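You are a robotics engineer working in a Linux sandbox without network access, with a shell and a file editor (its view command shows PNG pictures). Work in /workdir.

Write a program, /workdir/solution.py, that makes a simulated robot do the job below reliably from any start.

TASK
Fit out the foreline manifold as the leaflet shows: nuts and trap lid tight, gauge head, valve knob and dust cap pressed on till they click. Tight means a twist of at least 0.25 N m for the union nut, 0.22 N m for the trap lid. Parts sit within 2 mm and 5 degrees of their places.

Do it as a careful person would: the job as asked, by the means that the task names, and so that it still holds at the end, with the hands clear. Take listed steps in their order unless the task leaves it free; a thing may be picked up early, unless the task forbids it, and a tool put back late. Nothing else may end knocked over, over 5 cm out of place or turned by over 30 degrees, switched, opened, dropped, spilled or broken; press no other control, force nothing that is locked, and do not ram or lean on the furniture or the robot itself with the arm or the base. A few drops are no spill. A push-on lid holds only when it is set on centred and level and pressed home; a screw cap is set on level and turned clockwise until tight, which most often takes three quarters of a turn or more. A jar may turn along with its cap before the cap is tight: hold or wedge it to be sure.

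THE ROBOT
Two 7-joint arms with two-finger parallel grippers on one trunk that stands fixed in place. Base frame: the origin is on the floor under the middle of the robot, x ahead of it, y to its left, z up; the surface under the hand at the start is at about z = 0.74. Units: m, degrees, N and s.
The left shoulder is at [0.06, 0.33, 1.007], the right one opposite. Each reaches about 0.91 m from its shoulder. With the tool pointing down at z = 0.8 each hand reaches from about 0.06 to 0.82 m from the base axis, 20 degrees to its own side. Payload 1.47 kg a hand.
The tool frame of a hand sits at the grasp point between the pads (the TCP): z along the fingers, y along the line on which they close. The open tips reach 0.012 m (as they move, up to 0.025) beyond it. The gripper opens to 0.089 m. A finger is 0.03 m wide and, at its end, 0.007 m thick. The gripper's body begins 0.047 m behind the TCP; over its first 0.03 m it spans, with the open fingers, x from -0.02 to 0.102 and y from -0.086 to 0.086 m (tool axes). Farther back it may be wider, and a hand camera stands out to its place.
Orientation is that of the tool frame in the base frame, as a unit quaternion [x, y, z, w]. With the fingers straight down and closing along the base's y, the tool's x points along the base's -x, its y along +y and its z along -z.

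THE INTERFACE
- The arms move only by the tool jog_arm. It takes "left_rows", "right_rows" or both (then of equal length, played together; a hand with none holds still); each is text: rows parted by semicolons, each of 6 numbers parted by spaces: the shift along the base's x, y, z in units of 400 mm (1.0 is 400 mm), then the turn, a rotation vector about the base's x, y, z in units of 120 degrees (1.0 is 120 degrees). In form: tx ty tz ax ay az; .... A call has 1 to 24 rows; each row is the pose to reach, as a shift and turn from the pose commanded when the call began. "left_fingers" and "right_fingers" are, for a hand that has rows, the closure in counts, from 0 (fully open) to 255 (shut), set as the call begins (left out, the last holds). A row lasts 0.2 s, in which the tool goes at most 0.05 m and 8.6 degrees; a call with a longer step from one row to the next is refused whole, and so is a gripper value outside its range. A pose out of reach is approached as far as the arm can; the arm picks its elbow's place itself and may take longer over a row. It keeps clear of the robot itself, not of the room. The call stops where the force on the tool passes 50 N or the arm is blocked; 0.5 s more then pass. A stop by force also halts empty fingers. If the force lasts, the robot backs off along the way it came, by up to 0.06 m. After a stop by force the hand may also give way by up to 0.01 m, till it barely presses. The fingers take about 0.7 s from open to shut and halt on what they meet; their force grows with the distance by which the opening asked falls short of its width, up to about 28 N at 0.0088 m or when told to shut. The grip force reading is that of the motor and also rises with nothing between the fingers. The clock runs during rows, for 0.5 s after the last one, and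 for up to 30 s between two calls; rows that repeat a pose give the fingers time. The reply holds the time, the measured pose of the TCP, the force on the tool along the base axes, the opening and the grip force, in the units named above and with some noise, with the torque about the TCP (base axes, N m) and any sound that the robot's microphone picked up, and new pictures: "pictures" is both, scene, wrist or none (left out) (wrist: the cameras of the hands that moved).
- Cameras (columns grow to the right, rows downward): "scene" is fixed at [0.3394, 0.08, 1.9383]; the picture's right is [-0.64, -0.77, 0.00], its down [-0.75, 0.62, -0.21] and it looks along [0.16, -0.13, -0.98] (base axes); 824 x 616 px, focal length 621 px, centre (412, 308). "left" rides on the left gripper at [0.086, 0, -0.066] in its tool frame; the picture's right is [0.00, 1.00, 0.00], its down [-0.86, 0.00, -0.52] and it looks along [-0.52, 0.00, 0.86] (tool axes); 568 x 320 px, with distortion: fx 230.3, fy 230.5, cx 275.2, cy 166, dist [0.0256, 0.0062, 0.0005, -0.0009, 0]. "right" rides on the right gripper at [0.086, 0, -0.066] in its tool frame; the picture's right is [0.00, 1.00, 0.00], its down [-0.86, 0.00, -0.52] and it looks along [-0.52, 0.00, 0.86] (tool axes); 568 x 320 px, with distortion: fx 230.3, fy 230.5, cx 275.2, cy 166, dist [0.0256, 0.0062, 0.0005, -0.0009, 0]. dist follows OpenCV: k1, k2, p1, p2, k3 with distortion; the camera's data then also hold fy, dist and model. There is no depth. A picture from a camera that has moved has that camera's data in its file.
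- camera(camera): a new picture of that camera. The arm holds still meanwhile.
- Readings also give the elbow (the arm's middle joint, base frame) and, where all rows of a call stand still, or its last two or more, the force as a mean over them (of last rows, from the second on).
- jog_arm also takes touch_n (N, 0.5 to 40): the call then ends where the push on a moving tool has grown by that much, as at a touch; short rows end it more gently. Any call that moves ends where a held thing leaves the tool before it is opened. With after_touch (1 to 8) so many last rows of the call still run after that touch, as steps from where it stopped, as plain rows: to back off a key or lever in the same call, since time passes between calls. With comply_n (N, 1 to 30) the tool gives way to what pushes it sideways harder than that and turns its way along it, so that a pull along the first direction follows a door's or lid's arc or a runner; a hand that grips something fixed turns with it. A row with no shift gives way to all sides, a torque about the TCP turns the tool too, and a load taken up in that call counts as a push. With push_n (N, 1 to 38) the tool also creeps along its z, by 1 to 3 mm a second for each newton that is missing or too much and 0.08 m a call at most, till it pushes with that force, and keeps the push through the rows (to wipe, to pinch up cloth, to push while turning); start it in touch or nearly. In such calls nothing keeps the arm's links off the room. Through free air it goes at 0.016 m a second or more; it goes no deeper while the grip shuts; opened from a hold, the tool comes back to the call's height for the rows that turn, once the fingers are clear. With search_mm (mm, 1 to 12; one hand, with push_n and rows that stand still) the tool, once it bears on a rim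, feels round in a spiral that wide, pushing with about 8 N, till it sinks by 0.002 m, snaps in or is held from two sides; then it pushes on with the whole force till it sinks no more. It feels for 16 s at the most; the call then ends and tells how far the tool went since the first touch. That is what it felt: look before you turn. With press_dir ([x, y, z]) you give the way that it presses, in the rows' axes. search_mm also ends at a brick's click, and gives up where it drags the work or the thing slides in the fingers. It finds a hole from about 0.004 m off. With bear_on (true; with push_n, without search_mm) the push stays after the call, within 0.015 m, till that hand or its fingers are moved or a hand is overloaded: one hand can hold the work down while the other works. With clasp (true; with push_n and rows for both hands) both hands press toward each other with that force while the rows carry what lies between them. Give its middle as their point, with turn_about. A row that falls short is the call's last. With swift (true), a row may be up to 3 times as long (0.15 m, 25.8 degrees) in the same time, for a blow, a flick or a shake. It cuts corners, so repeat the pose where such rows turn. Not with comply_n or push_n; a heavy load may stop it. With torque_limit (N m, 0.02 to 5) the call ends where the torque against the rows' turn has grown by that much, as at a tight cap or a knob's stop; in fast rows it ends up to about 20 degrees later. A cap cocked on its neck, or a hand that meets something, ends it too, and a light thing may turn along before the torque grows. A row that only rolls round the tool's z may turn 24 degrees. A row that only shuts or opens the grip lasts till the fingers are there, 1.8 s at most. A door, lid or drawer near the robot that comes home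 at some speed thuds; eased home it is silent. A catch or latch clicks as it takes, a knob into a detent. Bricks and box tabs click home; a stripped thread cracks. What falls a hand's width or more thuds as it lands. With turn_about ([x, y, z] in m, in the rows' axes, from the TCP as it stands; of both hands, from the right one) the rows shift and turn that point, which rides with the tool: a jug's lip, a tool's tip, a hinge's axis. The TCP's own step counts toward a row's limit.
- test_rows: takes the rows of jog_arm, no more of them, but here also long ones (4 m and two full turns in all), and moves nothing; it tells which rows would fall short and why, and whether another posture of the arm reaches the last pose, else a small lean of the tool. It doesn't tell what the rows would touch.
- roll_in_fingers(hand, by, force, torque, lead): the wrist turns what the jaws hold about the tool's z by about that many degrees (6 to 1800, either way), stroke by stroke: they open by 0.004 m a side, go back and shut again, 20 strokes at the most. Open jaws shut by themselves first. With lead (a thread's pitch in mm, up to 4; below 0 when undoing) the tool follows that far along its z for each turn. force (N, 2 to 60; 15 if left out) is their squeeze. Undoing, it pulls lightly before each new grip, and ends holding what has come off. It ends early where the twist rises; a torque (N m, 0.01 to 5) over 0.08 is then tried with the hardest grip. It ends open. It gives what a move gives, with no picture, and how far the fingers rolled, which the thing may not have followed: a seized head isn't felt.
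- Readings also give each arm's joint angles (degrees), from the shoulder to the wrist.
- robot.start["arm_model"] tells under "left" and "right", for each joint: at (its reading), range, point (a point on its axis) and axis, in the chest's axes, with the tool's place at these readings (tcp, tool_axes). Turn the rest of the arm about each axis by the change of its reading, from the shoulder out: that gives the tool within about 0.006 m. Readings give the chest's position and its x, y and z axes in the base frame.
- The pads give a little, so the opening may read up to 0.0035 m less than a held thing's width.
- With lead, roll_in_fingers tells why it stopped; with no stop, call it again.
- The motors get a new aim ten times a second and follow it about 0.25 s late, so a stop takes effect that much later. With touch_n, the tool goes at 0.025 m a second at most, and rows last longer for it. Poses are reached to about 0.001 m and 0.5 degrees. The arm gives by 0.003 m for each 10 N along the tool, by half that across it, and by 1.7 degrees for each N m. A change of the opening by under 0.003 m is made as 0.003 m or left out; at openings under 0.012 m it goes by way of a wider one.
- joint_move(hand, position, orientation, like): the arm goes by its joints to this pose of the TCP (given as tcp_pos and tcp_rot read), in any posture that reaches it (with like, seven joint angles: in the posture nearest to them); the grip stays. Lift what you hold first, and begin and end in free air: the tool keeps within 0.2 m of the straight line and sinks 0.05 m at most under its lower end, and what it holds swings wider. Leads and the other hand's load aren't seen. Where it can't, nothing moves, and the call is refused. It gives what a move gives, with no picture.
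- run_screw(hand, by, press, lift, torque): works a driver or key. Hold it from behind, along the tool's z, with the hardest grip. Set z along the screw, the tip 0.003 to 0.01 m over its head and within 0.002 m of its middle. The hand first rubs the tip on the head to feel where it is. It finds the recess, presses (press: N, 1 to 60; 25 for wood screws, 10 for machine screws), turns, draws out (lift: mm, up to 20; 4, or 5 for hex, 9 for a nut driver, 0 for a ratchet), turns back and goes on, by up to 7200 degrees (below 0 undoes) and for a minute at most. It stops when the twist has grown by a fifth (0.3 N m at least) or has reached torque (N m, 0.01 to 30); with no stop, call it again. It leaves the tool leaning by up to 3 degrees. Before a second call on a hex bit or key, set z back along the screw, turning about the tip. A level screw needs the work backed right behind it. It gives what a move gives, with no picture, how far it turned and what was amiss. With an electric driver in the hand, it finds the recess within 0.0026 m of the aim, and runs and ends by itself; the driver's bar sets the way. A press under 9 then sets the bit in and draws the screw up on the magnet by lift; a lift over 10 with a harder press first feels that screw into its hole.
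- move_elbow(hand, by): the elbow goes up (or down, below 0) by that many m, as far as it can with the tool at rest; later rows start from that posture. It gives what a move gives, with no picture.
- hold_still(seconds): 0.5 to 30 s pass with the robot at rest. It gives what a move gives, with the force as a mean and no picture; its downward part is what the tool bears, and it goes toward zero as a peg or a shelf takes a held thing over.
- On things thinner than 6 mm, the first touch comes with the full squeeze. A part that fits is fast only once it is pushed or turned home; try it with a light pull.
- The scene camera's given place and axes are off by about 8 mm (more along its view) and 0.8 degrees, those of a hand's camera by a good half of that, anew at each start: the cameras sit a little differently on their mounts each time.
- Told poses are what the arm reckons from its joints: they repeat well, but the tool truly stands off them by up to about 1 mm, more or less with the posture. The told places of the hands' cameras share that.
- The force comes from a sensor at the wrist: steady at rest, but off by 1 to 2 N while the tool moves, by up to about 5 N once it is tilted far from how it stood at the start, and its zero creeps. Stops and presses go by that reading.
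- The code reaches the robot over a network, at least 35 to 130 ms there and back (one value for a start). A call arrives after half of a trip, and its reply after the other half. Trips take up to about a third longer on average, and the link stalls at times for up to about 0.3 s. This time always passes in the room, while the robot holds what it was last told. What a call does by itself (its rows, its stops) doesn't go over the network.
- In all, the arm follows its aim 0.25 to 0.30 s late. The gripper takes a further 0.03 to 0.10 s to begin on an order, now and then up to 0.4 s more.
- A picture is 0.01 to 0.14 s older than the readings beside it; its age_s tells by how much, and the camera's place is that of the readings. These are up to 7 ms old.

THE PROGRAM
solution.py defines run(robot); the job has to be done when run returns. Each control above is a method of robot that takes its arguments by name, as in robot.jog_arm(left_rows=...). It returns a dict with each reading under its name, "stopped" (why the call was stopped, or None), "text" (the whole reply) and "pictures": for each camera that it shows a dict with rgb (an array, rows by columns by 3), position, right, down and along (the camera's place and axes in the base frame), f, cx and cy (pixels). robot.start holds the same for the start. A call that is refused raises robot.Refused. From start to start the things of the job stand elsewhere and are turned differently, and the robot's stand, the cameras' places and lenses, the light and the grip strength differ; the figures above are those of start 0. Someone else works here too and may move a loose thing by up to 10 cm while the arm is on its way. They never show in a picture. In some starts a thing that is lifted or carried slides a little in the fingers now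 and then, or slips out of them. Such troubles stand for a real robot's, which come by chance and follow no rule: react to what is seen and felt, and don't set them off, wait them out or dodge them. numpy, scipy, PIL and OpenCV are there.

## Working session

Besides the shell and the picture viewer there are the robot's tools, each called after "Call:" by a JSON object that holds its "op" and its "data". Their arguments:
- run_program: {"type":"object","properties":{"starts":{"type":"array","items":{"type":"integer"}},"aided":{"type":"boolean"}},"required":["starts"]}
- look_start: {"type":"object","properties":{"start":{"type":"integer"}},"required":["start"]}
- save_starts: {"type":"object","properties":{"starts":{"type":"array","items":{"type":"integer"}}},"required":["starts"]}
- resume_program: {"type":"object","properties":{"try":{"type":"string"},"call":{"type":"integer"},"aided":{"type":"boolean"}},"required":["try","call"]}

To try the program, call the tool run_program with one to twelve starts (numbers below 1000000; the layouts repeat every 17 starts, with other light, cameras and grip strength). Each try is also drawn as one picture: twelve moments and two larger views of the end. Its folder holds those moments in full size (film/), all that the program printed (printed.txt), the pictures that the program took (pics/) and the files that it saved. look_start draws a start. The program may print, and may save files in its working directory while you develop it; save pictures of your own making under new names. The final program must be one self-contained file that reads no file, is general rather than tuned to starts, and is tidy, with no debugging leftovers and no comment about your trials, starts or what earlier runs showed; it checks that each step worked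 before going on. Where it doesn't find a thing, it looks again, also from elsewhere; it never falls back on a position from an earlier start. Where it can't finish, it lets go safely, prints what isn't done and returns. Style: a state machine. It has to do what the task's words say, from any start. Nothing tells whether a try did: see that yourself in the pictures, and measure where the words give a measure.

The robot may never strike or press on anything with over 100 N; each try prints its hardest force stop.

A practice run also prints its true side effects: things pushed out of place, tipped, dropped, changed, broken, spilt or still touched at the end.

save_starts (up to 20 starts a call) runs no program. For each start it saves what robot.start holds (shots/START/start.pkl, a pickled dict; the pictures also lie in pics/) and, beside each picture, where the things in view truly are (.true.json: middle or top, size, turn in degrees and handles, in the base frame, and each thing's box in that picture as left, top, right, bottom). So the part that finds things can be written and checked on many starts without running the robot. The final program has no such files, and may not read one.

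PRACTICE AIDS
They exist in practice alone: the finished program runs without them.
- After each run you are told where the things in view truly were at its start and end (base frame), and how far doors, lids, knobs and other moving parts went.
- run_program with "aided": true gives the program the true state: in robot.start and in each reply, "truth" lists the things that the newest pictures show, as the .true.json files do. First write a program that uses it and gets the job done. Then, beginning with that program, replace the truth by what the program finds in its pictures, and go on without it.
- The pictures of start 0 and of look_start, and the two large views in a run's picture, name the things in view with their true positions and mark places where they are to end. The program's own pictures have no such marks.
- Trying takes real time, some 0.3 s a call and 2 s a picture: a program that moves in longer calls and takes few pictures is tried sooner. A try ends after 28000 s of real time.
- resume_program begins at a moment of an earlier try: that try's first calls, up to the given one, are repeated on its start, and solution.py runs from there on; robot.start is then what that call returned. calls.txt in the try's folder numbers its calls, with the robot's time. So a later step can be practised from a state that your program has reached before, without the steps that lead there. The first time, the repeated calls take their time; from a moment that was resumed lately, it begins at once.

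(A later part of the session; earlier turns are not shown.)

```bash
cd /workdir/dev; cat src/a_head.py src/b_shapes.py
```

```text
"""Fits out the foreline manifold in the order of its leaflet.

Every part is a solid of revolution. One model of each serves to find it in a
picture, to measure it on the bench, in the fingers or on its port, and to keep
the hand clear of it. A state machine takes the parts one at a time.
Lengths are in metres and angles in degrees unless a comment says otherwise.
"""
import itertools
from dataclasses import dataclass, field, replace
from functools import lru_cache

import cv2
import numpy as np
from scipy import ndimage
from scipy.optimize import least_squares
from scipy.spatial import ConvexHull
from scipy.spatial.transform import Rotation

MM = 0.001
UP = np.array([0.0, 0.0, 1.0])
BENCH = 0.74


def unit(v):
    v = np.asarray(v, float)
    return v / np.maximum(np.linalg.norm(v, axis=-1, keepdims=True), 1e-12)


def heading(angle):
    return np.array([np.cos(np.radians(angle)), np.sin(np.radians(angle))])


def bearing(v):
    return float(np.degrees(np.arctan2(v[1], v[0])))


def wrap(angle):
    return (angle + 180.0) % 360.0 - 180.0


def apart(a, b):
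    """Level distance between two points."""
    return float(np.hypot(a[0] - b[0], a[1] - b[1]))


# ---------------------------------------------------------------- shapes

# Each finish has two shades: that of faces which look up, and that of the others.
# A shade is a lightness, a warmth and a greenness against the bench top.
FINISHES = {
    "steel": ((0.26, 0.11, 0.01), (-0.25, 0.03, 0.00)),
    "rim": ((0.08, 0.08, 0.00), (-0.47, 0.02, 0.00)),
    "white": ((0.19, 0.20, 0.03), (-0.15, 0.19, 0.03)),
    "slate": ((-0.50, 0.03, 0.00), (-0.75, 0.00, 0.00)),
    "black": ((-0.70, 0.00, 0.00), (-0.78, 0.00, 0.00)),
    "brass": ((0.06, 1.13, 0.43), (-0.32, 1.22, 0.33)),
    "orange": ((-0.19, 1.74, -0.08), (-0.55, 1.13, -0.30)),
    "red": ((-0.24, 1.44, -0.99), (-0.61, 0.81, -0.59)),
    "green": ((-0.30, -0.16, 0.77), (-0.68, -0.11, 0.46)),
    "blue": ((-0.16, -1.50, -0.16), (-0.66, -0.71, -0.21)),
}
SHADES = np.array(list(FINISHES.values())).reshape(-1, 3)


class Shape:
    """A solid of revolution, given by its outline of (radius, height, finish) in mm.

    The outline runs outward along the bottom, up the side and inward over the
    top. Each finish is that of the face which begins at its corner.
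    """
    CELL = 0.25 * MM

    def __init__(self, outline):
        self.corners = np.array([c[:2] for c in outline], float) * MM
        self.finishes = [c[2] for c in outline]
        self.runs = np.roll(self.corners, -1, 0) - self.corners
        self.normals = unit(self.runs[:, ::-1] * [1, -1])
        self.radius, self.height = self.corners.max(0)
        self.wall = self.corners[self.corners[:, 0] > 0.85 * self.radius, 1].max()
        self.real = self.corners[:, 0] + np.roll(self.corners[:, 0], -1) > 0
        cells = np.round(self.corners / self.CELL).astype(np.int32)
        self.solid = np.zeros(cells.max(0)[::-1] + 3, np.uint8)
        cv2.fillPoly(self.solid, [cells + [0, 1]], 1)
        self.solid = cv2.erode(self.solid, np.ones((3, 3), np.uint8))

    def hides(self, points, eye):
        """Which points (in the shape's frame) it hides from the eye."""
        rays = unit(eye - points)
        nearest = ((UP * self.height / 2 - points) * rays).sum(1)
        span = np.hypot(self.radius, self.height / 2)
        steps = np.maximum(nearest[:, None] + np.arange(-span, span, 0.7 * MM), 0.6 * MM)
        way = points[:, None] + rays[:, None] * steps[..., None]
        col = np.round(np.hypot(way[..., 0], way[..., 1]) / self.CELL).astype(int)
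        row = np.round(way[..., 2] / self.CELL).astype(int) + 1
        rows, cols = self.solid.shape
        return self.solid[row.clip(0, rows - 1), col.clip(0, cols - 1)].any(1)

    @staticmethod
    def _swept(section, turn):
        return np.stack([section[..., 0] * np.cos(turn), section[..., 0] * np.sin(turn),
                         section[..., 1] + 0 * turn], -1)

    def faces(self, eye, step, up):
        """Points on the faces that the eye sees, with their shades and apparent areas."""
        points, areas, finishes, upward = [], [], [], []
        for i in np.flatnonzero(self.real):
            length = np.linalg.norm(self.runs[i])
            bands = max(1, round(length / step))
            for band in range(bands):
                at = self.corners[i] + self.runs[i] * (band + 0.5) / bands
                count = max(3, round(2 * np.pi * at[0] / step))
                turn = (np.arange(count) + 0.5 * band) * 2 * np.pi / count
                ring = self._swept(at, turn)
                facing = (self._swept(self.normals[i], turn) * unit(eye - ring)).sum(1)
                points.append(ring)
                areas.append(facing * length / bands * 2 * np.pi * at[0] / count)
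                finishes += [list(FINISHES).index(self.finishes[i])] * count
                upward.append(self._swept(self.normals[i], turn) @ up > 0.5)
        points, areas = np.concatenate(points), np.concatenate(areas)
        shades = 2 * np.array(finishes) + ~np.concatenate(upward)
        keep = np.flatnonzero(areas > 0)
        keep = keep[~self.hides(points[keep], eye)]
        return points[keep], shades[keep], areas[keep]

    def edges(self, eye, step):
        """Points and directions of the creases and outlines that the eye sees."""
        points, tangents = [], []
        for i, corner in enumerate(self.corners):
            if corner[0] > 0:
                count = max(10, round(2 * np.pi * corner[0] / step))
                turn = np.arange(count) * 2 * np.pi / count
                ring = self._swept(corner, turn)
                before, after = ((self._swept(self.normals[k], turn) * (eye - ring)).sum(1) > 0
                                 for k in (i - 1, i))
                sharp = (self.normals[i - 1] @ self.normals[i] < 0.3
                         or self.finishes[i - 1] != self.finishes[i])
                keep = (before != after) | (before & after & sharp)
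                points.append(ring[keep])
                tangents.append(np.stack([-np.sin(turn), np.cos(turn), 0 * turn], 1)[keep])
            if self.runs[i, 1] > 3 * MM and corner[0] < np.hypot(eye[0], eye[1]):
                count = max(1, round(self.runs[i, 1] / step))
                wall = corner + np.outer((np.arange(count) + 0.5) / count, self.runs[i])
                graze = np.arccos(corner[0] / np.hypot(eye[0], eye[1]))
                for side in (-graze, graze):
                    points.append(self._swept(wall, np.arctan2(eye[1], eye[0]) + side))
                    tangents.append(np.tile(UP, (count, 1)))
        points, tangents = np.concatenate(points), np.concatenate(tangents)
        keep = ~self.hides(points, eye)
        return points[keep], tangents[keep]


def centring_ring(bore, spigot, outside):
    turns = np.radians(np.linspace(-110, 110, 7))
    rubber = [(outside - 3 + 3 * np.cos(t), 5.5 + 3 * np.sin(t), "black") for t in turns]
    return Shape([(bore, 0, "rim"), (spigot, 0, "rim")] + rubber[:-1]
                 + [rubber[-1][:2] + ("rim",), (spigot, 10.6, "rim"), (bore, 10.6, "rim")])


def fitting(finish, *upper):
    return Shape([(0, 3, finish), (13.5, 3, finish), (13.5, 0, finish), (19.8, 0, finish),
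                  (19.8, 5.5, finish)] + list(upper))


SHAPES = {
    "drying cartridge": Shape([(0, 0, "orange"), (19.3, 0, "orange"), (19.3, 28.5, "orange"),
                               (6.4, 28.5, "orange"), (6.4, 46.3, "steel"), (0, 46.3, "steel")]),
    "small ring": centring_ring(10.4, 12.8, 17.4),
    "large ring": centring_ring(17.2, 19.5, 24.2),
    "gauge tube": fitting("steel", (11.9, 5.5, "steel"), (11.9, 40.5, "steel"), (7.5, 40.5, "black"),
                          (7.5, 51.3, "black"), (0, 51.3, "black")),
    "valve housing": fitting("brass", (11.9, 5.5, "brass"), (11.9, 35.5, "brass"),
                             (3.9, 35.5, "brass"), (3.9, 45.7, "steel"), (0, 45.7, "steel")),
    "blanking stopper": fitting("black", (9.8, 5.5, "black"), (9.8, 31, "black"), (0, 31, "black")),
    "hose nozzle": fitting("white", (11.9, 5.5, "white"), (11.9, 29, "white"), (6.7, 29, "white"),
                           (6.7, 51, "white"), (4.2, 51, "slate"), (0, 51, "slate")),
    "union nut": Shape([(22.5, 0, "blue"), (25.9, 0, "blue"), (25.9, 24, "blue"), (14, 24, "blue"),
                        (14, 19, "blue"), (22.5, 19, "blue")]),
    "trap lid": Shape([(0, 21, "steel"), (25.5, 21, "steel"), (25.5, 0, "steel"), (28.8, 0, "steel"),
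                       (28.8, 25.5, "steel"), (16.9, 25.5, "steel"), (16.9, 40.3, "steel"),
                       (0, 40.3, "steel")]),
    "gauge head": Shape([(0, 12, "black"), (8.5, 12, "black"), (8.5, 0, "green"), (19.6, 0, "green"),
                         (19.6, 36, "green"), (14.7, 36, "black"), (3.2, 36, "white"),
                         (0, 36, "white")]),
    "valve knob": Shape([(0, 10, "black"), (4.5, 10, "black"), (4.5, 0, "slate"), (17, 0, "slate"),
                         (17, 15, "slate"), (0, 15, "slate")]),
    "dust cap": Shape([(0, 20, "red"), (7.5, 20, "red"), (7.5, 0, "red"), (10.3, 0, "red"),
                       (10.3, 22.6, "red"), (0, 22.6, "red")]),
    "port": Shape([(0, 0, "steel"), (21.3, 0, "steel"), (21.3, 14.5, "steel"), (13.4, 14.5, "black"),
                   (13.4, 1, "black"), (0, 1, "black")]),
    "trap": Shape([(0, 0, "steel"), (24.3, 0, "steel"), (24.3, 34, "steel"), (20.5, 34, "steel"),
                   (20.5, 1, "steel"), (0, 1, "steel")]),
}


@dataclass(eq=False)
class Body:
    """A shape at a place: the middle of its bottom, and the way that its top points."""
    kind: str
    base: np.ndarray
    axis: np.ndarray = field(default_factory=UP.copy)

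    @property
    def shape(self):
        return SHAPES[self.kind]

    @property
    def frame(self):
        across = unit(np.cross([0.36, 0.48, 0.8], self.axis))
        return np.column_stack([across, np.cross(self.axis, across), self.axis])

    @property
    def middle(self):
        return self.base + self.axis * self.shape.height / 2

    @property
    def lean(self):
        return float(np.degrees(np.arccos(np.clip(self.axis[2], -1, 1))))

    @property
    def stature(self):
        """How high it stands as it lies."""
        upright = abs(self.axis[2])
        return self.shape.height * upright + 2 * self.shape.radius * np.sqrt(max(0.0, 1 - upright ** 2))

    @property
    def spread(self):
        """How far it reaches from its middle, seen from above."""
        return float(np.hypot(self.shape.radius, self.shape.height / 2 * np.hypot(*self.axis[:2])))

    def local(self, points):
        return (points - self.base) @ self.frame

    def moved(self, shift, turn=(0, 0, 0)):
        """A copy, shifted and turned (in radians) about its middle."""
        axis = Rotation.from_rotvec(turn).apply(self.axis)
        return Body(self.kind, self.middle + shift - axis * self.shape.height / 2, axis)

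    def hides(self, points, eye):
        return self.shape.hides(self.local(points), self.local(eye))

    def faces(self, eye, step):
        points, shades, areas = self.shape.faces(self.local(eye), step, UP @ self.frame)
        return points @ self.frame.T + self.base, shades, areas

    def edges(self, eye, step):
        points, tangents = self.shape.edges(self.local(eye), step)
        return points @ self.frame.T + self.base, tangents @ self.frame.T


@dataclass
class Block:
    """A box between two corners, given in a frame of its own."""
    origin: np.ndarray
    axes: np.ndarray
    low: tuple
    high: tuple

    def hides(self, points, eye):
        start, rays = (eye - self.origin) @ self.axes, (points - eye) @ self.axes
        enter, leave = 0.0, 1.0
        for k in range(3):
            rate = 1 / np.where(np.abs(rays[..., k]) < 1e-9, 1e-9, rays[..., k])
            one, other = (self.low[k] - start[k]) * rate, (self.high[k] - start[k]) * rate
            enter = np.maximum(enter, np.minimum(one, other))
            leave = np.minimum(leave, np.maximum(one, other))
        return enter < leave

    def skin(self, step):
        """Points all over its surface."""
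        lines = [np.linspace(a, b, int((b - a) / step) + 2) for a, b in zip(self.low, self.high)]
        grid = np.stack(np.meshgrid(*lines), -1).reshape(-1, 3)
        outer = ((grid == self.low) | (grid == self.high)).any(1)
        return grid[outer] @ self.axes.T + self.origin


def box_round(body, margin=2 * MM):
    wide = body.shape.radius + margin
    return Block(body.base, body.frame, (-wide, -wide, -margin), (wide, wide, body.shape.height + margin))


def box_between(one, other, half):
    along = unit(other - one)
    return Block(one, Body("port", one, along).frame, (-half, -half, -half),
                 (half, half, np.linalg.norm(other - one) + half))


def tip_reach(opening):
    """How far the finger tips reach beyond the TCP: the fingers swing on 55 mm links."""
    return float(np.sqrt(0.055 ** 2 - (opening / 2 - 0.009) ** 2) - 0.030)


def finger_blocks(position, axes, opening, margin=0.0):
    pad, tip, blocks = opening / 2, tip_reach(opening), []
    for wide, thick, near, far in ((0.015, 0.008, 0.0, 0.014), (0.015, 0.015, 0.012, 0.044),
                                   (0.018, 0.033, 0.042, 0.062), (0.020, 0.042, 0.059, 0.110)):
        for inner, outer in ((pad, pad + thick), (-pad - thick, -pad)):
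            blocks.append(Block(position, axes, (-wide - margin, inner - margin, tip - far),
                                (wide + margin, outer + margin, tip - near + margin)))
    return blocks


@lru_cache(maxsize=None)
def hand_skin(opening):
    """Points on the fingers, the gripper's body, its camera and the wrist, in the tool's frame."""
    here = np.zeros(3), np.eye(3)
    rest = [Block(*here, (-0.038, -0.056, -0.170), (0.038, 0.056, -0.078)),
            Block(*here, (0.060, -0.024, -0.077), (0.102, 0.024, -0.047)),
            Block(*here, (0.030, -0.024, -0.125), (0.120, 0.024, -0.077)),
            Block(*here, (-0.055, -0.055, -0.280), (0.055, 0.055, -0.170))]
    return np.concatenate([block.skin(7 * MM) for block in finger_blocks(*here, opening)]
                          + [block.skin(14 * MM) for block in rest])
```

```bash
cd /workdir/dev; cat src/c_view.py src/d_find.py; cat lib.py
```

```text
# ---------------------------------------------------------------- pictures

class View:
    """One picture with its camera and the parts of the robot that screen its view.

    The correction is a shift and a turn (in radians) in the camera's own axes.
    """

    def __init__(self, picture, correction=None, screens=()):
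        self.rgb = np.asarray(picture["rgb"], np.float32)
        self.size = np.array(self.rgb.shape[1::-1])
        self.told_eye = np.array(picture["position"], float)
        axes = np.column_stack([picture["right"], picture["down"], picture["along"]])
        self.told_axes = Rotation.from_matrix(axes).as_matrix()
        self.focal = np.array([picture["f"], picture.get("fy", picture["f"])], float)
        self.centre = np.array([picture["cx"], picture["cy"]], float) - 0.5
        self.dist = np.array(picture.get("dist", np.zeros(5)), float)
        self.screens = list(screens)
        self.correct(np.zeros(6) if correction is None else correction)

    def correct(self, correction):
        self.eye = self.told_eye + self.told_axes @ correction[:3]
        self.axes = self.told_axes @ Rotation.from_rotvec(correction[3:]).as_matrix()

    def project(self, points):
        seen = (np.asarray(points) - self.eye) @ self.axes
        depth = np.maximum(seen[..., 2], 1e-3)
        x, y = seen[..., 0] / depth, seen[..., 1] / depth
        k1, k2, p1, p2, k3 = self.dist
        r2 = np.minimum(x * x + y * y, 9.0)
        gain = 1 + r2 * (k1 + r2 * (k2 + r2 * k3))
        bent = [x * gain + 2 * p1 * x * y + p2 * (r2 + 2 * x * x),
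                y * gain + p1 * (r2 + 2 * y * y) + 2 * p2 * x * y]
        return np.stack(bent, -1) * self.focal + self.centre

    def on_level(self, pixels, height):
        """Where the rays through these pixels meet a level plane."""
        lens = np.array([[self.focal[0], 0, self.centre[0]], [0, self.focal[1], self.centre[1]], [0, 0, 1]])
        flat = cv2.undistortPoints(pixels.reshape(-1, 1, 2).astype(float), lens, self.dist)[:, 0]
        rays = np.column_stack([flat, np.ones(len(flat))]) @ self.axes.T
        far = (self.eye[2] - height) / np.maximum(-rays[:, 2:], 0.02)
        return (self.eye + rays * far).reshape(*pixels.shape[:-1], 3)

    def inside(self, pixels, margin=2):
        return ((pixels >= margin) & (pixels <= self.size - 1 - margin)).all(-1)

    def pixel_size(self, point):
        return float(np.linalg.norm(point - self.eye) / self.focal[0])

    def sees(self, points, others=()):
        seen = self.inside(self.project(points))
        for other in [*self.screens, *others]:
            if len(points):
                seen &= ~other.hides(points, self.eye)
        return seen

    def sample(self, pixels, image=None):
        pixels = np.clip(pixels, -9, 9999).astype(np.float32)
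        return cv2.remap(self.rgb if image is None else image, pixels[..., 0], pixels[..., 1],
                         cv2.INTER_LINEAR, borderMode=cv2.BORDER_REPLICATE)


class Outline:
    """The edges of a body in a view, with the picture's contrast across each of them."""
    STEP = 0.25

    def __init__(self, view, body, others, reach):
        points, tangents = body.edges(view.eye, max(1.5 * view.pixel_size(body.middle), 0.9 * MM))
        keep = view.sees(points, others) & (points[:, 2] > BENCH - MM)
        self.view, self.points = view, points[keep]
        self.share = keep.mean()
        if keep.sum() < 12:
            self.share = 0.0
            return
        self.pixels = view.project(self.points)
        along = unit(view.project(self.points + tangents[keep] * 0.1 * MM) - self.pixels)
        self.normals = along[:, ::-1] * [1, -1]
        count = int((reach + 1.5) / self.STEP)
        self.offsets = np.arange(-count, count + 1) * self.STEP
        across = self.pixels[:, None] + self.normals[:, None] * self.offsets[:, None]
        colours = sum(view.sample(across + along[:, None] * k) for k in (-0.8, 0, 0.8)) / 3
        slope = ndimage.gaussian_filter1d(colours, 0.6 / self.STEP, axis=1, order=1) / self.STEP
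        level = ndimage.gaussian_filter1d(colours.mean(2), 1.5 / self.STEP, axis=1) + 60
        contrast = np.linalg.norm(slope, axis=2) / level
        self.strength = contrast / (contrast + 0.12)
        self.contrast = contrast

    def motion(self, shifts):
        """How far each edge point moves across its edge, in pixels, for shifts of the points."""
        return ((self.view.project(self.points + shifts) - self.pixels) * self.normals).sum(-1)

    def support(self, offsets):
        index = np.round((offsets - self.offsets[0]) / self.STEP).astype(int)
        return self.strength[np.arange(len(self.points)), index.clip(0, len(self.offsets) - 1)]

    def peaks(self, window):
        """For each point: the offset of the picture's edge next to it, and that edge's strength."""
        c = self.contrast
        crest = np.zeros(c.shape, bool)
        crest[:, 1:-1] = (c[:, 1:-1] >= c[:, :-2]) & (c[:, 1:-1] > c[:, 2:])
        worth = crest * self.strength * np.exp(-0.5 * (self.offsets / window) ** 2)
        rows, best = np.arange(len(c)), worth.argmax(1).clip(1, c.shape[1] - 2)
        low, top, high = (c[rows, best + k] for k in (-1, 0, 1))
        fine = 0.5 * (low - high) / np.minimum(low - 2 * top + high, -1e-9)
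        return (self.offsets[best] + fine.clip(-1, 1) * self.STEP,
                self.strength[rows, best] * crest[rows, best])


LEVEL = np.array([[1.0, 0, 0, 0, 0, 0], [0, 1.0, 0, 0, 0, 0]])


def fit_edges(view, body, freedoms, search=0.0, others=()):
    """Moves a body until its edges lie on the picture's; returns it with the quality of the fit.

    Each row of freedoms is a shift and a turn by which the body may well be off.
    The first two are also searched through, as far as `search`.
    """
    pixel = view.pixel_size(body.middle)
    if search:
        outline = Outline(view, body, others, 1.5 * search / pixel)
        if outline.share < 0.15:
            return body, 0.0
        ways = unit(freedoms[:2, :3])
        rates = np.array([outline.motion(way * 0.1 * MM) / (0.1 * MM) for way in ways])
        line = np.arange(-search, search + 1e-9, max(0.5 * pixel, search / 25))
        grid = np.array([p for p in itertools.product(line, line) if np.hypot(*p) <= search])
        body = body.moved(grid[outline.support(grid @ rates).mean(1).argmax()] @ ways)
    start, amounts = body, np.zeros(len(freedoms))
    for window in (1.5, 1.2, 0.9, 0.9):
        outline = Outline(view, body, others, 3.0)
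        if outline.share < 0.15:
            return body, 0.0
        offsets, strengths = outline.peaks(window)
        arms = outline.points - body.middle
        rates = np.column_stack([outline.motion(0.01 * (f[:3] + np.cross(f[3:], arms))) / 0.01
                                 for f in freedoms])
        step = np.zeros(len(freedoms))
        for _ in range(4):
            misses = (offsets - rates @ step) / (0.6 * window)
            weights = strengths ** 2 / (1 + misses ** 2) ** 2
            step = np.linalg.solve(rates.T @ (rates * weights[:, None]) + np.eye(len(step)),
                                   rates.T @ (weights * offsets) - amounts)
        amounts += step
        change = amounts @ freedoms
        body = start.moved(change[:3], change[3:])
    return body, float(np.mean(strengths * (np.abs(offsets - rates @ step) < 0.9)))


# ---------------------------------------------------------------- the manifold and its leaflet

PORTS = {"trap": 0.162, "gauge": 0.080, "vent": 0.0, "spare": -0.080, "pump": -0.160}
SMALL_PORTS = ("gauge", "vent", "spare", "pump")
DECK = 0.035
RIM = DECK + SHAPES["port"].height


def level_axes(angle):
    return Rotation.from_euler("z", angle, degrees=True).as_matrix()


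def disc_grid(middle, radius, step):
    line = np.arange(-round(radius / step), round(radius / step) + 1) * step
    grid = np.stack(np.meshgrid(line, line, [0.0]), -1).reshape(-1, 3)
    return middle + grid[np.linalg.norm(grid, axis=1) <= radius + 1e-9]


def circle(radius, count):
    return np.array([[*heading(a), 0.0] for a in np.arange(count) * 360 / count]) * radius


@dataclass
class Manifold:
    """Its frame stands on the bench under the vent port, with y toward the trap."""
    origin: np.ndarray
    angle: float

    def at(self, x, y, z):
        return self.origin + level_axes(self.angle) @ [x, y, z]

    def socket(self, port):
        return Body("trap" if port == "trap" else "port", self.at(0, PORTS[port], DECK))

    def blocks(self):
        frame = self.origin, level_axes(self.angle)
        return [Block(*frame, (-0.030, -0.192, 0), (0.030, 0.194, DECK + MM)),
                Block(*frame, (-0.020, -0.215, 0), (0.020, 0.217, 0.007))]


def find_manifold(view, near=None):
    """Finds the row of four dark bores in bright rims; returns it with the contrast of its bores."""
    step = 2.5 * MM
    if near is None:
        middle, span, angles, unseen = (0.55, 0.0), (0.4, 0.95), np.arange(-21, 22, 1.5), 0.0
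    else:
        middle, span, angles, unseen = near.origin, (0.08, 0.3), [near.angle], 0.4
    xs, ys = (middle[k] + np.arange(-span[k], span[k], step) for k in (0, 1))
    plane = np.stack(np.meshgrid(xs, ys, [BENCH + RIM], indexing="ij"), -1)[:, :, 0]
    light, seen = view.sample(view.project(plane)).mean(2) + 15, view.sees(plane)
    if not seen.any():
        return near, 0.0
    radius = np.hypot(*np.mgrid[-9:10, -9:10]) * step
    inner, outer = (ring / ring.sum() for ring in (radius < 0.011, np.abs(radius - 0.0175) < 0.002))
    rim = cv2.filter2D(np.log(np.minimum(light, np.median(light[seen]))), -1, outer)
    bore = np.where(ndimage.minimum_filter(seen, 11), rim - np.log(cv2.filter2D(light, -1, inner)), unseen)
    too_far = near is not None and np.linalg.norm(plane - near.origin - UP * RIM, axis=2) > 0.039
    best, manifold = 0.0, near
    for angle in angles:
        dx, dy = heading(angle + 90) / step
        row = [cv2.warpAffine(bore, np.float32([[1, 0, -y * dy], [0, 1, -y * dx]]), bore.shape[::-1])
               for y in [PORTS[port] for port in SMALL_PORTS] + [PORTS["pump"] - 0.08]]
        score = np.tensordot([0.45, 0.25, 0.2, 0.1], np.sort(row[:4], 0), 1)
        score -= 0.7 * np.maximum(row[4] - 0.4, 0) + 9 * too_far
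        at = np.unravel_index(score.argmax(), score.shape)
        if score[at] > best:
            best, manifold = float(score[at]), Manifold(plane[at] - UP * RIM, float(angle))
    return manifold, best


@dataclass
class Leaflet:
    """Its frame stands at the middle of its foot, with x pointing behind it."""
    origin: np.ndarray
    angle: float
    HALF, LENGTH, LEAN = 0.21, 0.30, 30.0

    @property
    def axes(self):
        return Rotation.from_euler("yz", [self.LEAN, self.angle], degrees=True).as_matrix()

    def blocks(self):
        wide = self.HALF + 0.006
        return [Block(self.origin, self.axes, (-0.006, -wide, -0.006), (0.01, wide, self.LENGTH + 0.01)),
                Block(self.origin, level_axes(self.angle), (-0.004, -wide, 0), (0.4, wide, 0.01))]


def find_leaflet(views, manifold):
    """Finds the warm white sheet behind the manifold by its foot and its sides."""
    foot = [(0, y, 0, 0, 0, 1) for y in np.linspace(-0.2, 0.2, 21)]
    sides = [(0, -s * Leaflet.HALF, z, 0, s, 0) for s in (1, -1) for z in np.linspace(0.01, 0.15, 8)]
    border, inward = np.split(np.array(foot + sides), 2, 1)
    warmth = []
    for view in views:
        tone = np.log(cv2.GaussianBlur(view.rgb, (0, 0), 1.0) + 10)
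        warmth.append(tone[..., 0] - tone[..., 2] + 0.3 * tone.mean(2))
    best = Leaflet(manifold.at(0.18, 0, 0), manifold.angle)
    for span, step, turns in ((0.16, 0.005, np.arange(-15, 16, 1.5)), (0.006, 0.002, [-1, 0, 1])):
        places, found = disc_grid(best.origin, span, step), []
        places = places[np.abs((places - manifold.origin) @ level_axes(manifold.angle)[:, 0] - 0.18) < 0.07]
        for angle in np.add(best.angle, turns):
            axes, score = Leaflet(best.origin, angle).axes, 0.0
            for view, image in zip(views, warmth):
                paper, bench = (places[:, None] + (border + inward * k) @ axes.T for k in (0.005, -0.007))
                inner, outer = view.project(paper), view.project(bench)
                contrast = np.tanh((view.sample(inner, image) - view.sample(outer, image)) / 0.16)
                score = score + (contrast * view.inside(inner)).mean(1)
            found.append((score.max(), Leaflet(places[score.argmax()], float(angle))))
        contrast, best = max(found, key=lambda pair: pair[0])
    return best, float(contrast)


# ---------------------------------------------------------------- finding loose parts by their colours

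USUAL_MATCH = {"drying cartridge": 0.92, "small ring": 0.84, "large ring": 0.84, "gauge tube": 0.72,
               "valve housing": 0.89, "blanking stopper": 0.94, "hose nozzle": 0.74, "union nut": 0.91,
               "trap lid": 0.76, "gauge head": 0.91, "valve knob": 0.95, "dust cap": 0.94}


def tones(rgb, bench):
    """Lightness, warmth and greenness against the bench's own colour."""
    red, green, blue = np.moveaxis((rgb + 5) / (bench + 5) - 1, -1, 0)
    return np.stack([(red + green + blue) / 3, 2 * (red - blue), 3 * green - 1.5 * (red + blue)], -1)


def pattern(body, eye):
    """Points on a body and on the bench round it, with their expected tones and apparent areas."""
    step = (body.shape.radius + 10 * MM) / 8
    points, shades, areas = body.faces(eye, step)
    floor = disc_grid(body.middle * [1, 1, 0] + UP * (body.middle[2] - body.stature / 2),
                      body.spread + 14 * MM, 1.3 * step)
    floor = floor[~body.hides(floor, eye)]
    gap = (np.hypot(*(floor - body.middle)[:, :2].T) - body.spread) / MM
    out, wall = np.maximum(gap, 0), body.shape.wall / MM
    shadow = np.where(gap < -4, -0.72, -0.55) * wall / (wall + 6 + 2 * out + 0.6 * out ** 2)
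    return (np.concatenate([points, floor]), np.concatenate([SHADES[shades], np.outer(shadow, [1, 0, 0])]),
            np.concatenate([areas, (1.3 * step) ** 2 * unit(eye - floor)[:, 2]]), len(points))


@lru_cache(maxsize=None)
def upright_pattern(kind, elevation):
    """The pattern of an upright part as seen from that high over its x axis."""
    across, height = heading(elevation)
    return pattern(Body(kind, np.zeros(3)), np.array([across, 0, height]) * 0.3)


@dataclass(eq=False)
class Sighting:
    """A part as a picture showed it. Its colours and its edges each match it from 0 to 1."""
    body: Body
    colours: float
    edges: float
    share: float
    pixel: float

    @property
    def worth(self):
        return self.colours + 0.4 * self.edges


def touching(one, other):
    return apart(one.middle, other.middle) < 0.85 * (one.spread + other.spread)


class Bench:
    """A view of the bench: which pixels show it, and their tones against its bare top."""

    def __init__(self, view, zone, blocks):
        self.view, size = view, tuple(view.size)
        small = cv2.resize(view.rgb, tuple(view.size // 2), interpolation=cv2.INTER_AREA)
        pixels = np.stack(np.meshgrid(*(np.arange(n) * 2 + 0.5 for n in view.size // 2)), -1)
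        floor = view.on_level(pixels, BENCH)
        shown = np.linalg.norm(floor - view.eye, axis=2) < 4 * MM * view.focal[0]
        for block in [*view.screens, *blocks]:
            shown[shown] = ~block.hides(floor[shown], view.eye)
        bare = shown & zone(floor)
        top = np.median(small[bare], 0) if bare.any() else np.full(3, 150.0)
        self.glare = top.min() > 243
        blur = 0.005 * view.focal[0] / (view.eye[2] - BENCH)
        for spread in (0.28, 0.2, 0.16):
            like = bare * np.exp(-(tones(small, top) ** 2).sum(2) / spread ** 2)
            sums = cv2.resize(np.dstack([small * like[..., None], like]), tuple(view.size // 8),
                              interpolation=cv2.INTER_AREA)
            sums = cv2.resize(cv2.GaussianBlur(sums, (0, 0), blur), small.shape[1::-1])
            top = (sums[..., :3] + 0.01 * top) / (sums[..., 3:] + 0.01)
        shown = cv2.resize(shown.astype(np.uint8), size, interpolation=cv2.INTER_NEAREST)
        self.shown = np.pad(shown, 1)
        self.tones = np.pad(tones(cv2.GaussianBlur(view.rgb, (0, 0), 0.55), cv2.resize(top, size)),
                            ((1, 1), (1, 1), (0, 0))).astype(np.float32)

    def cells(self, points):
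        pixels = np.round(self.view.project(points)).clip(-1, self.view.size).astype(int) + 1
        return pixels[..., 1], pixels[..., 0]

    def match(self, points, expected, areas, count):
        """How much of what shows at these points the expected tones explain, and the share on show."""
        cells = self.cells(points)
        weights, seen = self.shown[cells] * areas, self.tones[cells]
        share = weights[..., :count].sum(-1) / areas[:count].sum()
        both = (np.einsum("...k,...k", seen, expected) * weights).sum(-1)
        model = weights @ (expected ** 2).sum(1) + 1e-12
        picture = ((np.einsum("...k,...k", seen, seen) + 0.003) * weights).sum(-1) + 1e-12
        gain = (both / model).clip(0.7, 1.35)
        return (2 * gain * both - gain ** 2 * model) / picture * np.minimum(1, 0.25 + share), share

    def match_upright(self, kind, places):
        sight = self.view.eye - places - UP * SHAPES[kind].height / 2
        across = np.hypot(sight[:, 0], sight[:, 1])
        elevations = np.round(np.degrees(np.arctan2(sight[:, 2], across)) / 8) * 8
        toward = sight * [1, 1, 0] / np.maximum(across, 1e-6)[:, None]
        frames = np.stack([toward, np.cross(UP, toward), np.broadcast_to(UP, toward.shape)], 1)
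        colours, share = np.zeros((2, len(places)))
        for elevation in np.unique(elevations):
            some = elevations == elevation
            points, *rest = upright_pattern(kind, elevation)
            colours[some], share[some] = self.match(places[some, None] + points @ frames[some], *rest)
        return colours, share

    def odd_places(self, places):
        """Those of the places over which something else than the bench shows."""
        odd = (self.shown > 0) & ((np.linalg.norm(self.tones, axis=2) > 0.22) | (self.tones[..., 0] > 0.09))
        probes = np.concatenate([circle(r, 6) + UP * z for r, z in ((0.005, 0.02), (0.014, 0.008))])
        rim = self.cells(places[:, None] + circle(0.05, 12))
        return places[(odd[self.cells(places[:, None] + probes)].sum(1) >= 5) & (odd[rim].sum(1) < 9)]

    def strike_out(self, body):
        pixels = self.view.project(body.edges(self.view.eye, 3 * MM)[0]) + 1
        mask = np.zeros(self.shown.shape, np.uint8)
        cv2.fillConvexPoly(mask, cv2.convexHull(np.round(pixels).astype(np.int32)), 1)
        self.shown[cv2.dilate(mask, np.ones((5, 5), np.uint8)) > 0] = 0

    def sighting(self, body, colours, share, found):
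        others = [s.body for s in found if apart(s.body.base, body.base) < 0.09]
        body, edges = fit_edges(self.view, body, LEVEL * 2 * MM, 3 * MM, others)
        return Sighting(body, colours / USUAL_MATCH[body.kind], edges, share, self.view.pixel_size(body.base))

    def parts(self, places, kinds):
        """The upright parts that stand on these places, the plainest first."""
        places, guesses, found = self.odd_places(places), [], []
        for kind in kinds if len(places) else ():
            colours = self.match_upright(kind, places)[0]
            left = np.flatnonzero(colours > 0.3 * USUAL_MATCH[kind])
            while len(left) and sum(guess[1].kind == kind for guess in guesses) < 12:
                best = places[left[colours[left].argmax()]]
                near = disc_grid(best, 3 * MM, MM)
                fine = self.match_upright(kind, near)[0]
                guesses.append((fine.max() / USUAL_MATCH[kind], Body(kind, near[fine.argmax()])))
                left = left[np.linalg.norm(places[left] - best, axis=1) > 0.025]
        guesses.sort(key=lambda guess: -guess[0])
        while guesses and guesses[0][0] > 0.55:
            (plainest, first), rivals = guesses[0], []
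            for score, body in guesses:
                if score > plainest - 0.15 and touching(body, first):
                    colours, share = self.match_upright(body.kind, body.base[None])
                    rivals.append(self.sighting(body, float(colours[0]), float(share[0]), found))
            best = max(rivals, key=lambda sighting: sighting.worth)
            guesses = guesses[1:]
            if best.share > 0.5 and best.worth > 0.85 and best.edges > 0.33:
                found.append(best)
                self.strike_out(best.body)
                guesses = [guess for guess in guesses if not touching(guess[1], best.body)]
        return found
import glob,os,pickle,json,sys,time
dev=checkpoint=lambda *a:None
_d=os.path.dirname(os.path.abspath(__file__))
for _f in sorted(glob.glob(_d+'/src/*.py')): exec(compile(open(_f).read(),_f,'exec'))
from PIL import Image, ImageDraw
np.set_printoptions(precision=4,suppress=True,linewidth=200)
def overlay(view,bodies,centre=None,half=45,scale=4,others=(),text=''):
    c=view.project(bodies[0].middle if centre is None else centre); x0,y0=int(c[0]-half),int(c[1]-half)
    im=Image.fromarray(view.rgb.astype(np.uint8)).crop((x0,y0,x0+2*half,y0+2*half)).resize((int(2*half*scale),)*2,Image.BICUBIC); D=ImageDraw.Draw(im)
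    for b in bodies:
        p,_=b.edges(view.eye,2.5*view.pixel_size(b.middle)); p=p[view.sees(p,[o for o in list(others)+list(bodies) if o is not b])]
        for u,v in (view.project(p)-[x0,y0]+0.5)*scale: D.rectangle([u-0.5,v-0.5,u+0.5,v+0.5],fill=(255,0,255))
    D.text((2,2),text,fill=(255,255,0)); return im
def sheet(ims,cols,out='/tmp/a.png',size=None):
    if size: ims=[i.resize((size,size)) for i in ims]
    w,h=ims[0].size; W=Image.new('RGB',(w*cols,h*((len(ims)+cols-1)//cols)))
    for i,im in enumerate(ims): W.paste(im,(i%cols*w,i//cols*h))
    W.save(out)
def logview(l,h='right',c=None):
    q=l[1]; return View(l[2][h],c,finger_blocks(np.array(q[h+'_tcp_pos']),Rotation.from_quat(q[h+'_tcp_rot']).as_matrix(),q[h+'_grip_width'],0.0015))
NAMES={'small centring ring':'small ring','large centring ring':'large ring'}
def truth_bodies(things):
    return [Body(NAMES.get(t['name'],t['name']),np.array(list(t['centre'][:2])+[0.74])) for t in things if NAMES.get(t['name'],t['name']) in SHAPES]
def shot(s,cam):
    d=pickle.load(open(f'{_d}/../shots/{s}/start.pkl','rb')); th=json.load(open(f'{_d}/../shots/{s}/pics/000_{cam}.true.json'))['things']
    return d,th

def arm_blocks(q,h):
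    p=np.array(q[h+'_tcp_pos']); A=Rotation.from_quat(q[h+'_tcp_rot']).as_matrix(); sh=np.array([0.06,0.33 if h=='left' else -0.33,1.007]); el=np.array(q[h+'_elbow']); w=p-0.26*A[:,2]
    return [box_between(sh-UP*0.2,sh,0.075),box_between(sh,el,0.085),box_between(el,w,0.11),Block(p,A,(-0.06,-0.095,-0.3),(0.125,0.095,0.02))]
def shotview(s,cam,C=None):
    d,th=shot(s,cam); c=None if C is None else C[s,cam][0]
    if cam=='scene': scr=arm_blocks(d,'left')+arm_blocks(d,'right')
    else: scr=finger_blocks(np.array(d[cam+'_tcp_pos']),Rotation.from_quat(d[cam+'_tcp_rot']).as_matrix(),d[cam+'_grip_width'],0.0015)+arm_blocks(d,'left' if cam=='right' else 'right')
    return View(d['pictures'][cam],c,scr),truth_bodies(th)
def layout(k):
    m=Manifold(*pickle.load(open(_d+'/man.pkl','rb'))[k%17]); l=Leaflet(*pickle.load(open(_d+'/leaf.pkl','rb'))[k%17])
    def zone(p):
        q=(p-m.origin)@level_axes(m.angle); return (q[...,0]>-0.3)&(q[...,0]<0.33)&(np.abs(q[...,1])<0.55)
    return m,l,zone,m.blocks()+l.blocks()+[box_round(m.socket(p)) for p in PORTS]

def runpics(run):
    """call number -> picture file, for camera calls"""
    calls=[int(l.split()[0]) for l in open(f'{_d}/../runs/{run}/calls.log') if l.split()[2]=='camera' or "'pictures'" in l]
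    fs=[f for f in sorted(glob.glob(f'{_d}/../runs/{run}/pics/*.png'),key=lambda f:int(os.path.basename(f).split('_')[0])) if not os.path.basename(f).startswith('000_')]
    return dict(zip(calls,fs[-len(calls):] if len(fs)>len(calls) else fs))
def runview(run,call,c=None,screens=()):
    f=runpics(run)[call]; p=json.load(open(f[:-4]+'.json')); p['rgb']=np.array(Image.open(f).convert('RGB')); return View(p,c,screens)
import re
def runpose(run,call,h):
    """last reading of a hand at or before a call: position, axes, opening"""
    out=None
    for l in open(f'{_d}/../runs/{run}/calls.log'):
        if int(l.split()[0])>call: break
        if h+'_rows' in l:
            m=re.search(r'\} (\[.*?\]) (\[.*?\]) (\[.*?\]) (\[.*?\]) ([0-9.]+)',l)
            out=np.array(eval(m[1])),Rotation.from_quat(eval(m[2])).as_matrix(),float(m[5])
    return out
```

```bash
cd /workdir/runs; for s in 0 1 2 3 4 9 10 14; do echo "=== $s"; grep -E "SLID" 016_start$s/log.txt | awk '{for(i=1;i<=NF;i++) if($i=="shift") printf "%s:%s(q %s/%s) ", $1,$(i+1),$(i+3),$(i+4)} END{print ""}'; grep -E "setback" 016_start$s/log.txt | cut -c1-100 | head -14; tail -1 016_start$s/log.txt; done
```

```text
=== 0
70:0.33(q 0.54/0.54) 127:0.21(q 0.46/0.47) 149:0.11(q 0.60/0.60) 192:0.21(q 0.58/0.55) 228:0.17(q 0.52/0.57) 272:0.22(q 0.57/0.57) 291:0.19(q 0.53/0.48) 327:1.18(q 0.41/0.43) 345:0.14(q 0.44/0.45) 383:2.06(q 0.47/0.30) 400:0.30(q 0.45/0.39) 
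 301  469.3 PRINT setback: the gauge tube is not as it was seen
 327  509.5 PRINT setback: the hose nozzle has slid in the fingers
 355  549.5 PRINT setback: the gauge tube is not as it was seen
 383  593.5 PRINT setback: the blanking stopper has slid in the fingers
 413  641.4 PRINT setback: the gauge tube is not as it was seen
 430  674.6 PRINT setback: the gauge tube is not as it was seen
 441  699.1 PRINT setback: the gauge tube is not to be seen
 446  713.1 PRINT setback: the gauge tube is not as it was seen
 451  722.4 PRINT setback: the gauge tube is not as it was seen
 477  791.8 PRINT setback: the gauge tube is not to be seen
 482  804.7 PRINT setback: the gauge tube is not as it was seen
 488  817.2 PRINT setback: the gauge tube is not as it was seen
 494  826.0 PRINT setback: the gauge tube is not as it was seen
 498  834.6 REAL 836.201828956604
=== 1
96:2.13(q 0.51/0.37) 126:0.51(q 0.48/0.50) 181:0.39(q 0.55/0.42) 237:0.07(q 0.56/0.55) 268:0.30(q 0.49/0.53) 287:0.39(q 0.45/0.41) 364:0.14(q 0.50/0.42) 395:0.27(q 0.36/0.34) 447:0.81(q 0.34/0.36) 466:0.45(q 0.36/0.33) 490:0.18(q 0.30/0.18) 508:2.07(q 0.28/0.24) 526:0.29(q 0.24/0.16) 573:0.42(q 0.33/0.34) 592:0.64(q 0.44/0.40) 621:0.44(q 0.49/0.43) 671:0.43(q 0.34/0.36) 726:0.37(q 0.48/0.41) 783:2.24(q 0.49/0.27) 800:0.20(q 0.47/0.36) 855:0.90(q 0.28/0.44) 875:0.52(q 0.35/0.43) 967:1.40(q 0.25/0.30) 985:1.33(q 0.23/0.29) 1003:0.87(q 0.32/0.26) 1021:0.89(q 0.25/0.26) 1039:0.80(q 0.29/0.28) 1057:0.96(q 0.23/0.28) 1075:0.73(q 0.31/0.28) 1093:0.28(q 0.21/0.27) 1138:0.89(q 0.31/0.28) 
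  96  179.7 PRINT setback: the drying cartridge has slid in the fingers
 112  203.9 PRINT setback: the drying cartridge left the fingers
 447  664.0 PRINT setback: the valve housing has slid in the fingers
 478  713.6 PRINT setback: a finger met something over the blanking stopper
 490  733.5 PRINT setback: the blanking stopper has slid in the fingers
 508  764.1 PRINT setback: the blanking stopper has slid in the fingers
 592  884.1 PRINT setback: the union nut has slid in the fingers
 608  910.3 PRINT setback: the union nut left the fingers
 610  913.3 PRINT setback: the union nut is not as it was seen
 707 1073.1 PRINT setback: the union nut on the vent port does not go on
 764 1147.6 PRINT setback: the union nut on the vent port does not go on
 783 1179.0 PRINT setback: the union nut has slid in the fingers
 855 1312.3 PRINT setback: the union nut has slid in the fingers
 919 1435.3 PRINT setback: the trap lid is not as it was seen
1151 1833.0 REAL 2121.3375446796417
=== 2
102:0.01(q 0.63/0.60) 156:0.13(q 0.55/0.58) 176:0.21(q 0.54/0.52) 197:0.26(q 0.55/0.53) 218:0.14(q 0.52/0.57) 240:0.16(q 0.51/0.49) 259:0.21(q 0.40/0.33) 278:0.14(q 0.32/0.34) 303:0.80(q 0.25/0.25) 321:1.40(q 0.30/0.19) 339:0.72(q 0.31/0.21) 357:1.20(q 0.31/0.21) 375:1.57(q 0.30/0.25) 393:1.78(q 0.31/0.26) 411:0.17(q 0.22/0.20) 432:0.11(q 0.35/0.43) 455:0.06(q 0.54/0.54) 504:0.30(q 0.36/0.51) 555:0.17(q 0.55/0.45) 608:0.05(q 0.43/0.47) 658:0.24(q 0.47/0.47) 711:0.55(q 0.42/0.53) 755:0.25(q 0.64/0.61) 827:0.15(q 0.51/0.63) 
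 292  427.3 PRINT setback: the blanking stopper is not as it was seen
 303  443.2 PRINT setback: the blanking stopper has slid in the fingers
 321  469.6 PRINT setback: the blanking stopper has slid in the fingers
 339  496.1 PRINT setback: the blanking stopper has slid in the fingers
 357  522.5 PRINT setback: the blanking stopper has slid in the fingers
 375  549.5 PRINT setback: the blanking stopper has slid in the fingers
 393  576.4 PRINT setback: the blanking stopper has slid in the fingers
 862 1302.8 REAL 1603.8084936141968
=== 3
78:1.47(q 0.65/0.62) 96:0.07(q 0.65/0.65) 166:0.13(q 0.54/0.58) 184:0.16(q 0.52/0.57) 207:0.18(q 0.53/0.56) 246:0.36(q 0.52/0.55) 285:0.24(q 0.54/0.57) 305:0.34(q 0.51/0.32) 323:0.30(q 0.48/0.34) 368:0.11(q 0.62/0.59) 389:0.15(q 0.41/0.45) 428:0.08(q 0.46/0.51) 447:0.09(q 0.46/0.48) 501:0.30(q 0.47/0.49) 554:0.50(q 0.49/0.49) 623:1.09(q 0.43/0.49) 655:0.17(q 0.41/0.50) 719:0.19(q 0.48/0.54) 771:0.84(q 0.51/0.35) 789:0.43(q 0.43/0.39) 854:0.03(q 0.40/0.51) 921:0.10(q 0.57/0.68) 
  78  142.6 PRINT setback: the drying cartridge has slid in the fingers
 305  476.7 PRINT setback: the blanking stopper has slid in the fingers
 333  520.5 PRINT setback: the hose nozzle is not as it was seen
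 337  526.1 PRINT setback: the gauge tube is not as it was seen
 623 1061.4 PRINT setback: the union nut has slid in the fingers
 638 1089.9 PRINT setback: the trap lid is not as it was seen
 700 1217.9 PRINT setback: the trap lid is not as it was seen
 771 1359.3 PRINT setback: the valve knob has slid in the fingers
 955 1603.8 REAL 1867.8119583129883
=== 4
69:0.39(q 0.49/0.43) 154:0.55(q 0.54/0.39) 188:0.15(q 0.54/0.54) 235:0.13(q 0.56/0.55) 290:0.13(q 0.52/0.57) 309:0.20(q 0.58/0.56) 353:0.13(q 0.58/0.54) 372:0.16(q 0.49/0.38) 391:0.09(q 0.47/0.43) 435:2.68(q 0.33/0.31) 455:2.67(q 0.32/0.34) 475:2.70(q 0.35/0.32) 495:2.43(q 0.35/0.31) 515:0.63(q 0.37/0.34) 557:2.52(q 0.33/0.33) 577:2.71(q 0.33/0.33) 597:2.37(q 0.33/0.38) 
 206  300.8 PRINT setback: the fingers shut to 0.0640 m on the large ring
 209  304.9 PRINT setback: the large ring is not as it was seen
 418  616.1 PRINT setback: the gauge tube is not as it was seen
 435  649.6 PRINT setback: the gauge tube has slid in the fingers
 455  680.5 PRINT setback: the gauge tube has slid in the fingers
 475  711.8 PRINT setback: the gauge tube has slid in the fingers
 495  742.2 PRINT setback: the gauge tube has slid in the fingers
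 515  772.2 PRINT setback: the gauge tube has slid in the fingers
 532  799.1 PRINT setback: the gauge tube left the fingers
 538  814.3 PRINT setback: the gauge tube is not as it was seen
 557  859.5 PRINT setback: the gauge tube has slid in the fingers
 577  890.6 PRINT setback: the gauge tube has slid in the fingers
 597  920.8 PRINT setback: the gauge tube has slid in the fingers
 601  928.6 REAL 961.4383630752563
=== 9
98:1.42(q 0.64/0.64) 116:1.41(q 0.63/0.62) 134:0.13(q 0.61/0.63) 191:0.24(q 0.59/0.60) 210:0.29(q 0.60/0.60) 231:0.17(q 0.58/0.60) 275:0.10(q 0.52/0.50) 339:0.11(q 0.55/0.50) 374:0.14(q 0.58/0.62) 414:0.08(q 0.57/0.54) 434:0.67(q 0.51/0.28) 454:0.08(q 0.49/0.40) 475:0.08(q 0.47/0.48) 496:0.36(q 0.38/0.37) 517:0.24(q 0.40/0.46) 583:0.28(q 0.46/0.48) 640:0.42(q 0.46/0.45) 692:0.14(q 0.48/0.49) 767:0.26(q 0.41/0.53) 874:0.13(q 0.51/0.50) 922:0.91(q 0.44/0.37) 940:0.81(q 0.49/0.32) 958:0.86(q 0.39/0.32) 976:0.80(q 0.51/0.34) 994:0.69(q 0.63/0.37) 1012:0.65(q 0.44/0.48) 1030:0.97(q 0.38/0.37) 1048:0.84(q 0.40/0.34) 1067:1.03(q 0.36/0.47) 1085:0.65(q 0.56/0.36) 1103:0.88(q 0.48/0.35) 
  98  177.3 PRINT setback: the drying cartridge has slid in the fingers
 116  204.0 PRINT setback: the drying cartridge has slid in the fingers
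 319  467.4 PRINT setback: the small ring on the pump port does not go on
 403  599.7 PRINT setback: the gauge tube is not as it was seen
 434  646.4 PRINT setback: the blanking stopper has slid in the fingers
 443  663.8 PRINT setback: the gauge tube is not as it was seen
 564  841.6 PRINT setback: the union nut on the gauge port does not go on
 829 1338.0 PRINT setback: the trap lid is not as it was seen
 836 1354.2 PRINT setback: the trap lid is not as it was seen
 849 1386.8 PRINT setback: the trap lid is not as it was seen
 854 1401.8 PRINT setback: the trap lid is not as it was seen
 922 1541.6 PRINT setback: the valve knob has slid in the fingers
 940 1568.4 PRINT setback: the valve knob has slid in the fingers
 958 1595.2 PRINT setback: the valve knob has slid in the fingers
1106 1817.1 REAL 2108.2233979701996
=== 10
90:1.38(q 0.57/0.60) 108:1.51(q 0.58/0.60) 126:0.05(q 0.58/0.62) 186:0.15(q 0.54/0.61) 206:0.24(q 0.59/0.57) 238:0.06(q 0.57/0.56) 278:0.05(q 0.47/0.56) 313:0.11(q 0.49/0.55) 332:1.36(q 0.49/0.35) 349:0.04(q 0.56/0.49) 368:0.79(q 0.35/0.24) 386:0.53(q 0.46/0.29) 404:0.46(q 0.33/0.30) 425:0.15(q 0.45/0.39) 
  90  174.1 PRINT setback: the drying cartridge has slid in the fingers
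 108  204.7 PRINT setback: the drying cartridge has slid in the fingers
 224  368.2 PRINT setback: the fingers shut to 0.0437 m on the small ring
 227  373.3 PRINT setback: the small ring is not as it was seen
 248  403.5 PRINT setback: the small ring is not as it was seen
 332  533.0 PRINT setback: the valve housing has slid in the fingers
 368  588.0 PRINT setback: the blanking stopper has slid in the fingers
 386  613.9 PRINT setback: the blanking stopper has slid in the fingers
 442  694.2 PRINT setback: the gauge tube left the fingers
 444  698.9 PRINT setback: no hand can get at the gauge tube
 465  744.1 PRINT setback: the gauge tube is not to be seen
 467  748.5 PRINT setback: no hand can get at the gauge tube
 489  799.8 PRINT setback: the gauge tube is not to be seen
 491  803.7 PRINT setback: no hand can get at the gauge tube
 562  964.8 REAL 987.4495327472687
=== 14

  52   89.8 PRINT setback: the drying cartridge is not as it was seen
  54   92.6 PRINT setback: the drying cartridge is not as it was seen
  56   95.3 PRINT setback: the drying cartridge is not as it was seen
  58   98.0 PRINT setback: the drying cartridge is not as it was seen
  64  112.7 PRINT setback: the drying cartridge is not as it was seen
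  64  112.7 PRINT setback: no hand can get at the drying cartridge
  71  133.8 PRINT setback: the drying cartridge is not as it was seen
  77  149.8 PRINT setback: the drying cartridge is not as it was seen
  77  149.8 PRINT setback: no hand can get at the drying cartridge
  85  170.9 PRINT setback: the drying cartridge is not as it was seen
  91  186.9 PRINT setback: the drying cartridge is not as it was seen
  96  198.1 REAL 188.49902606010437
```

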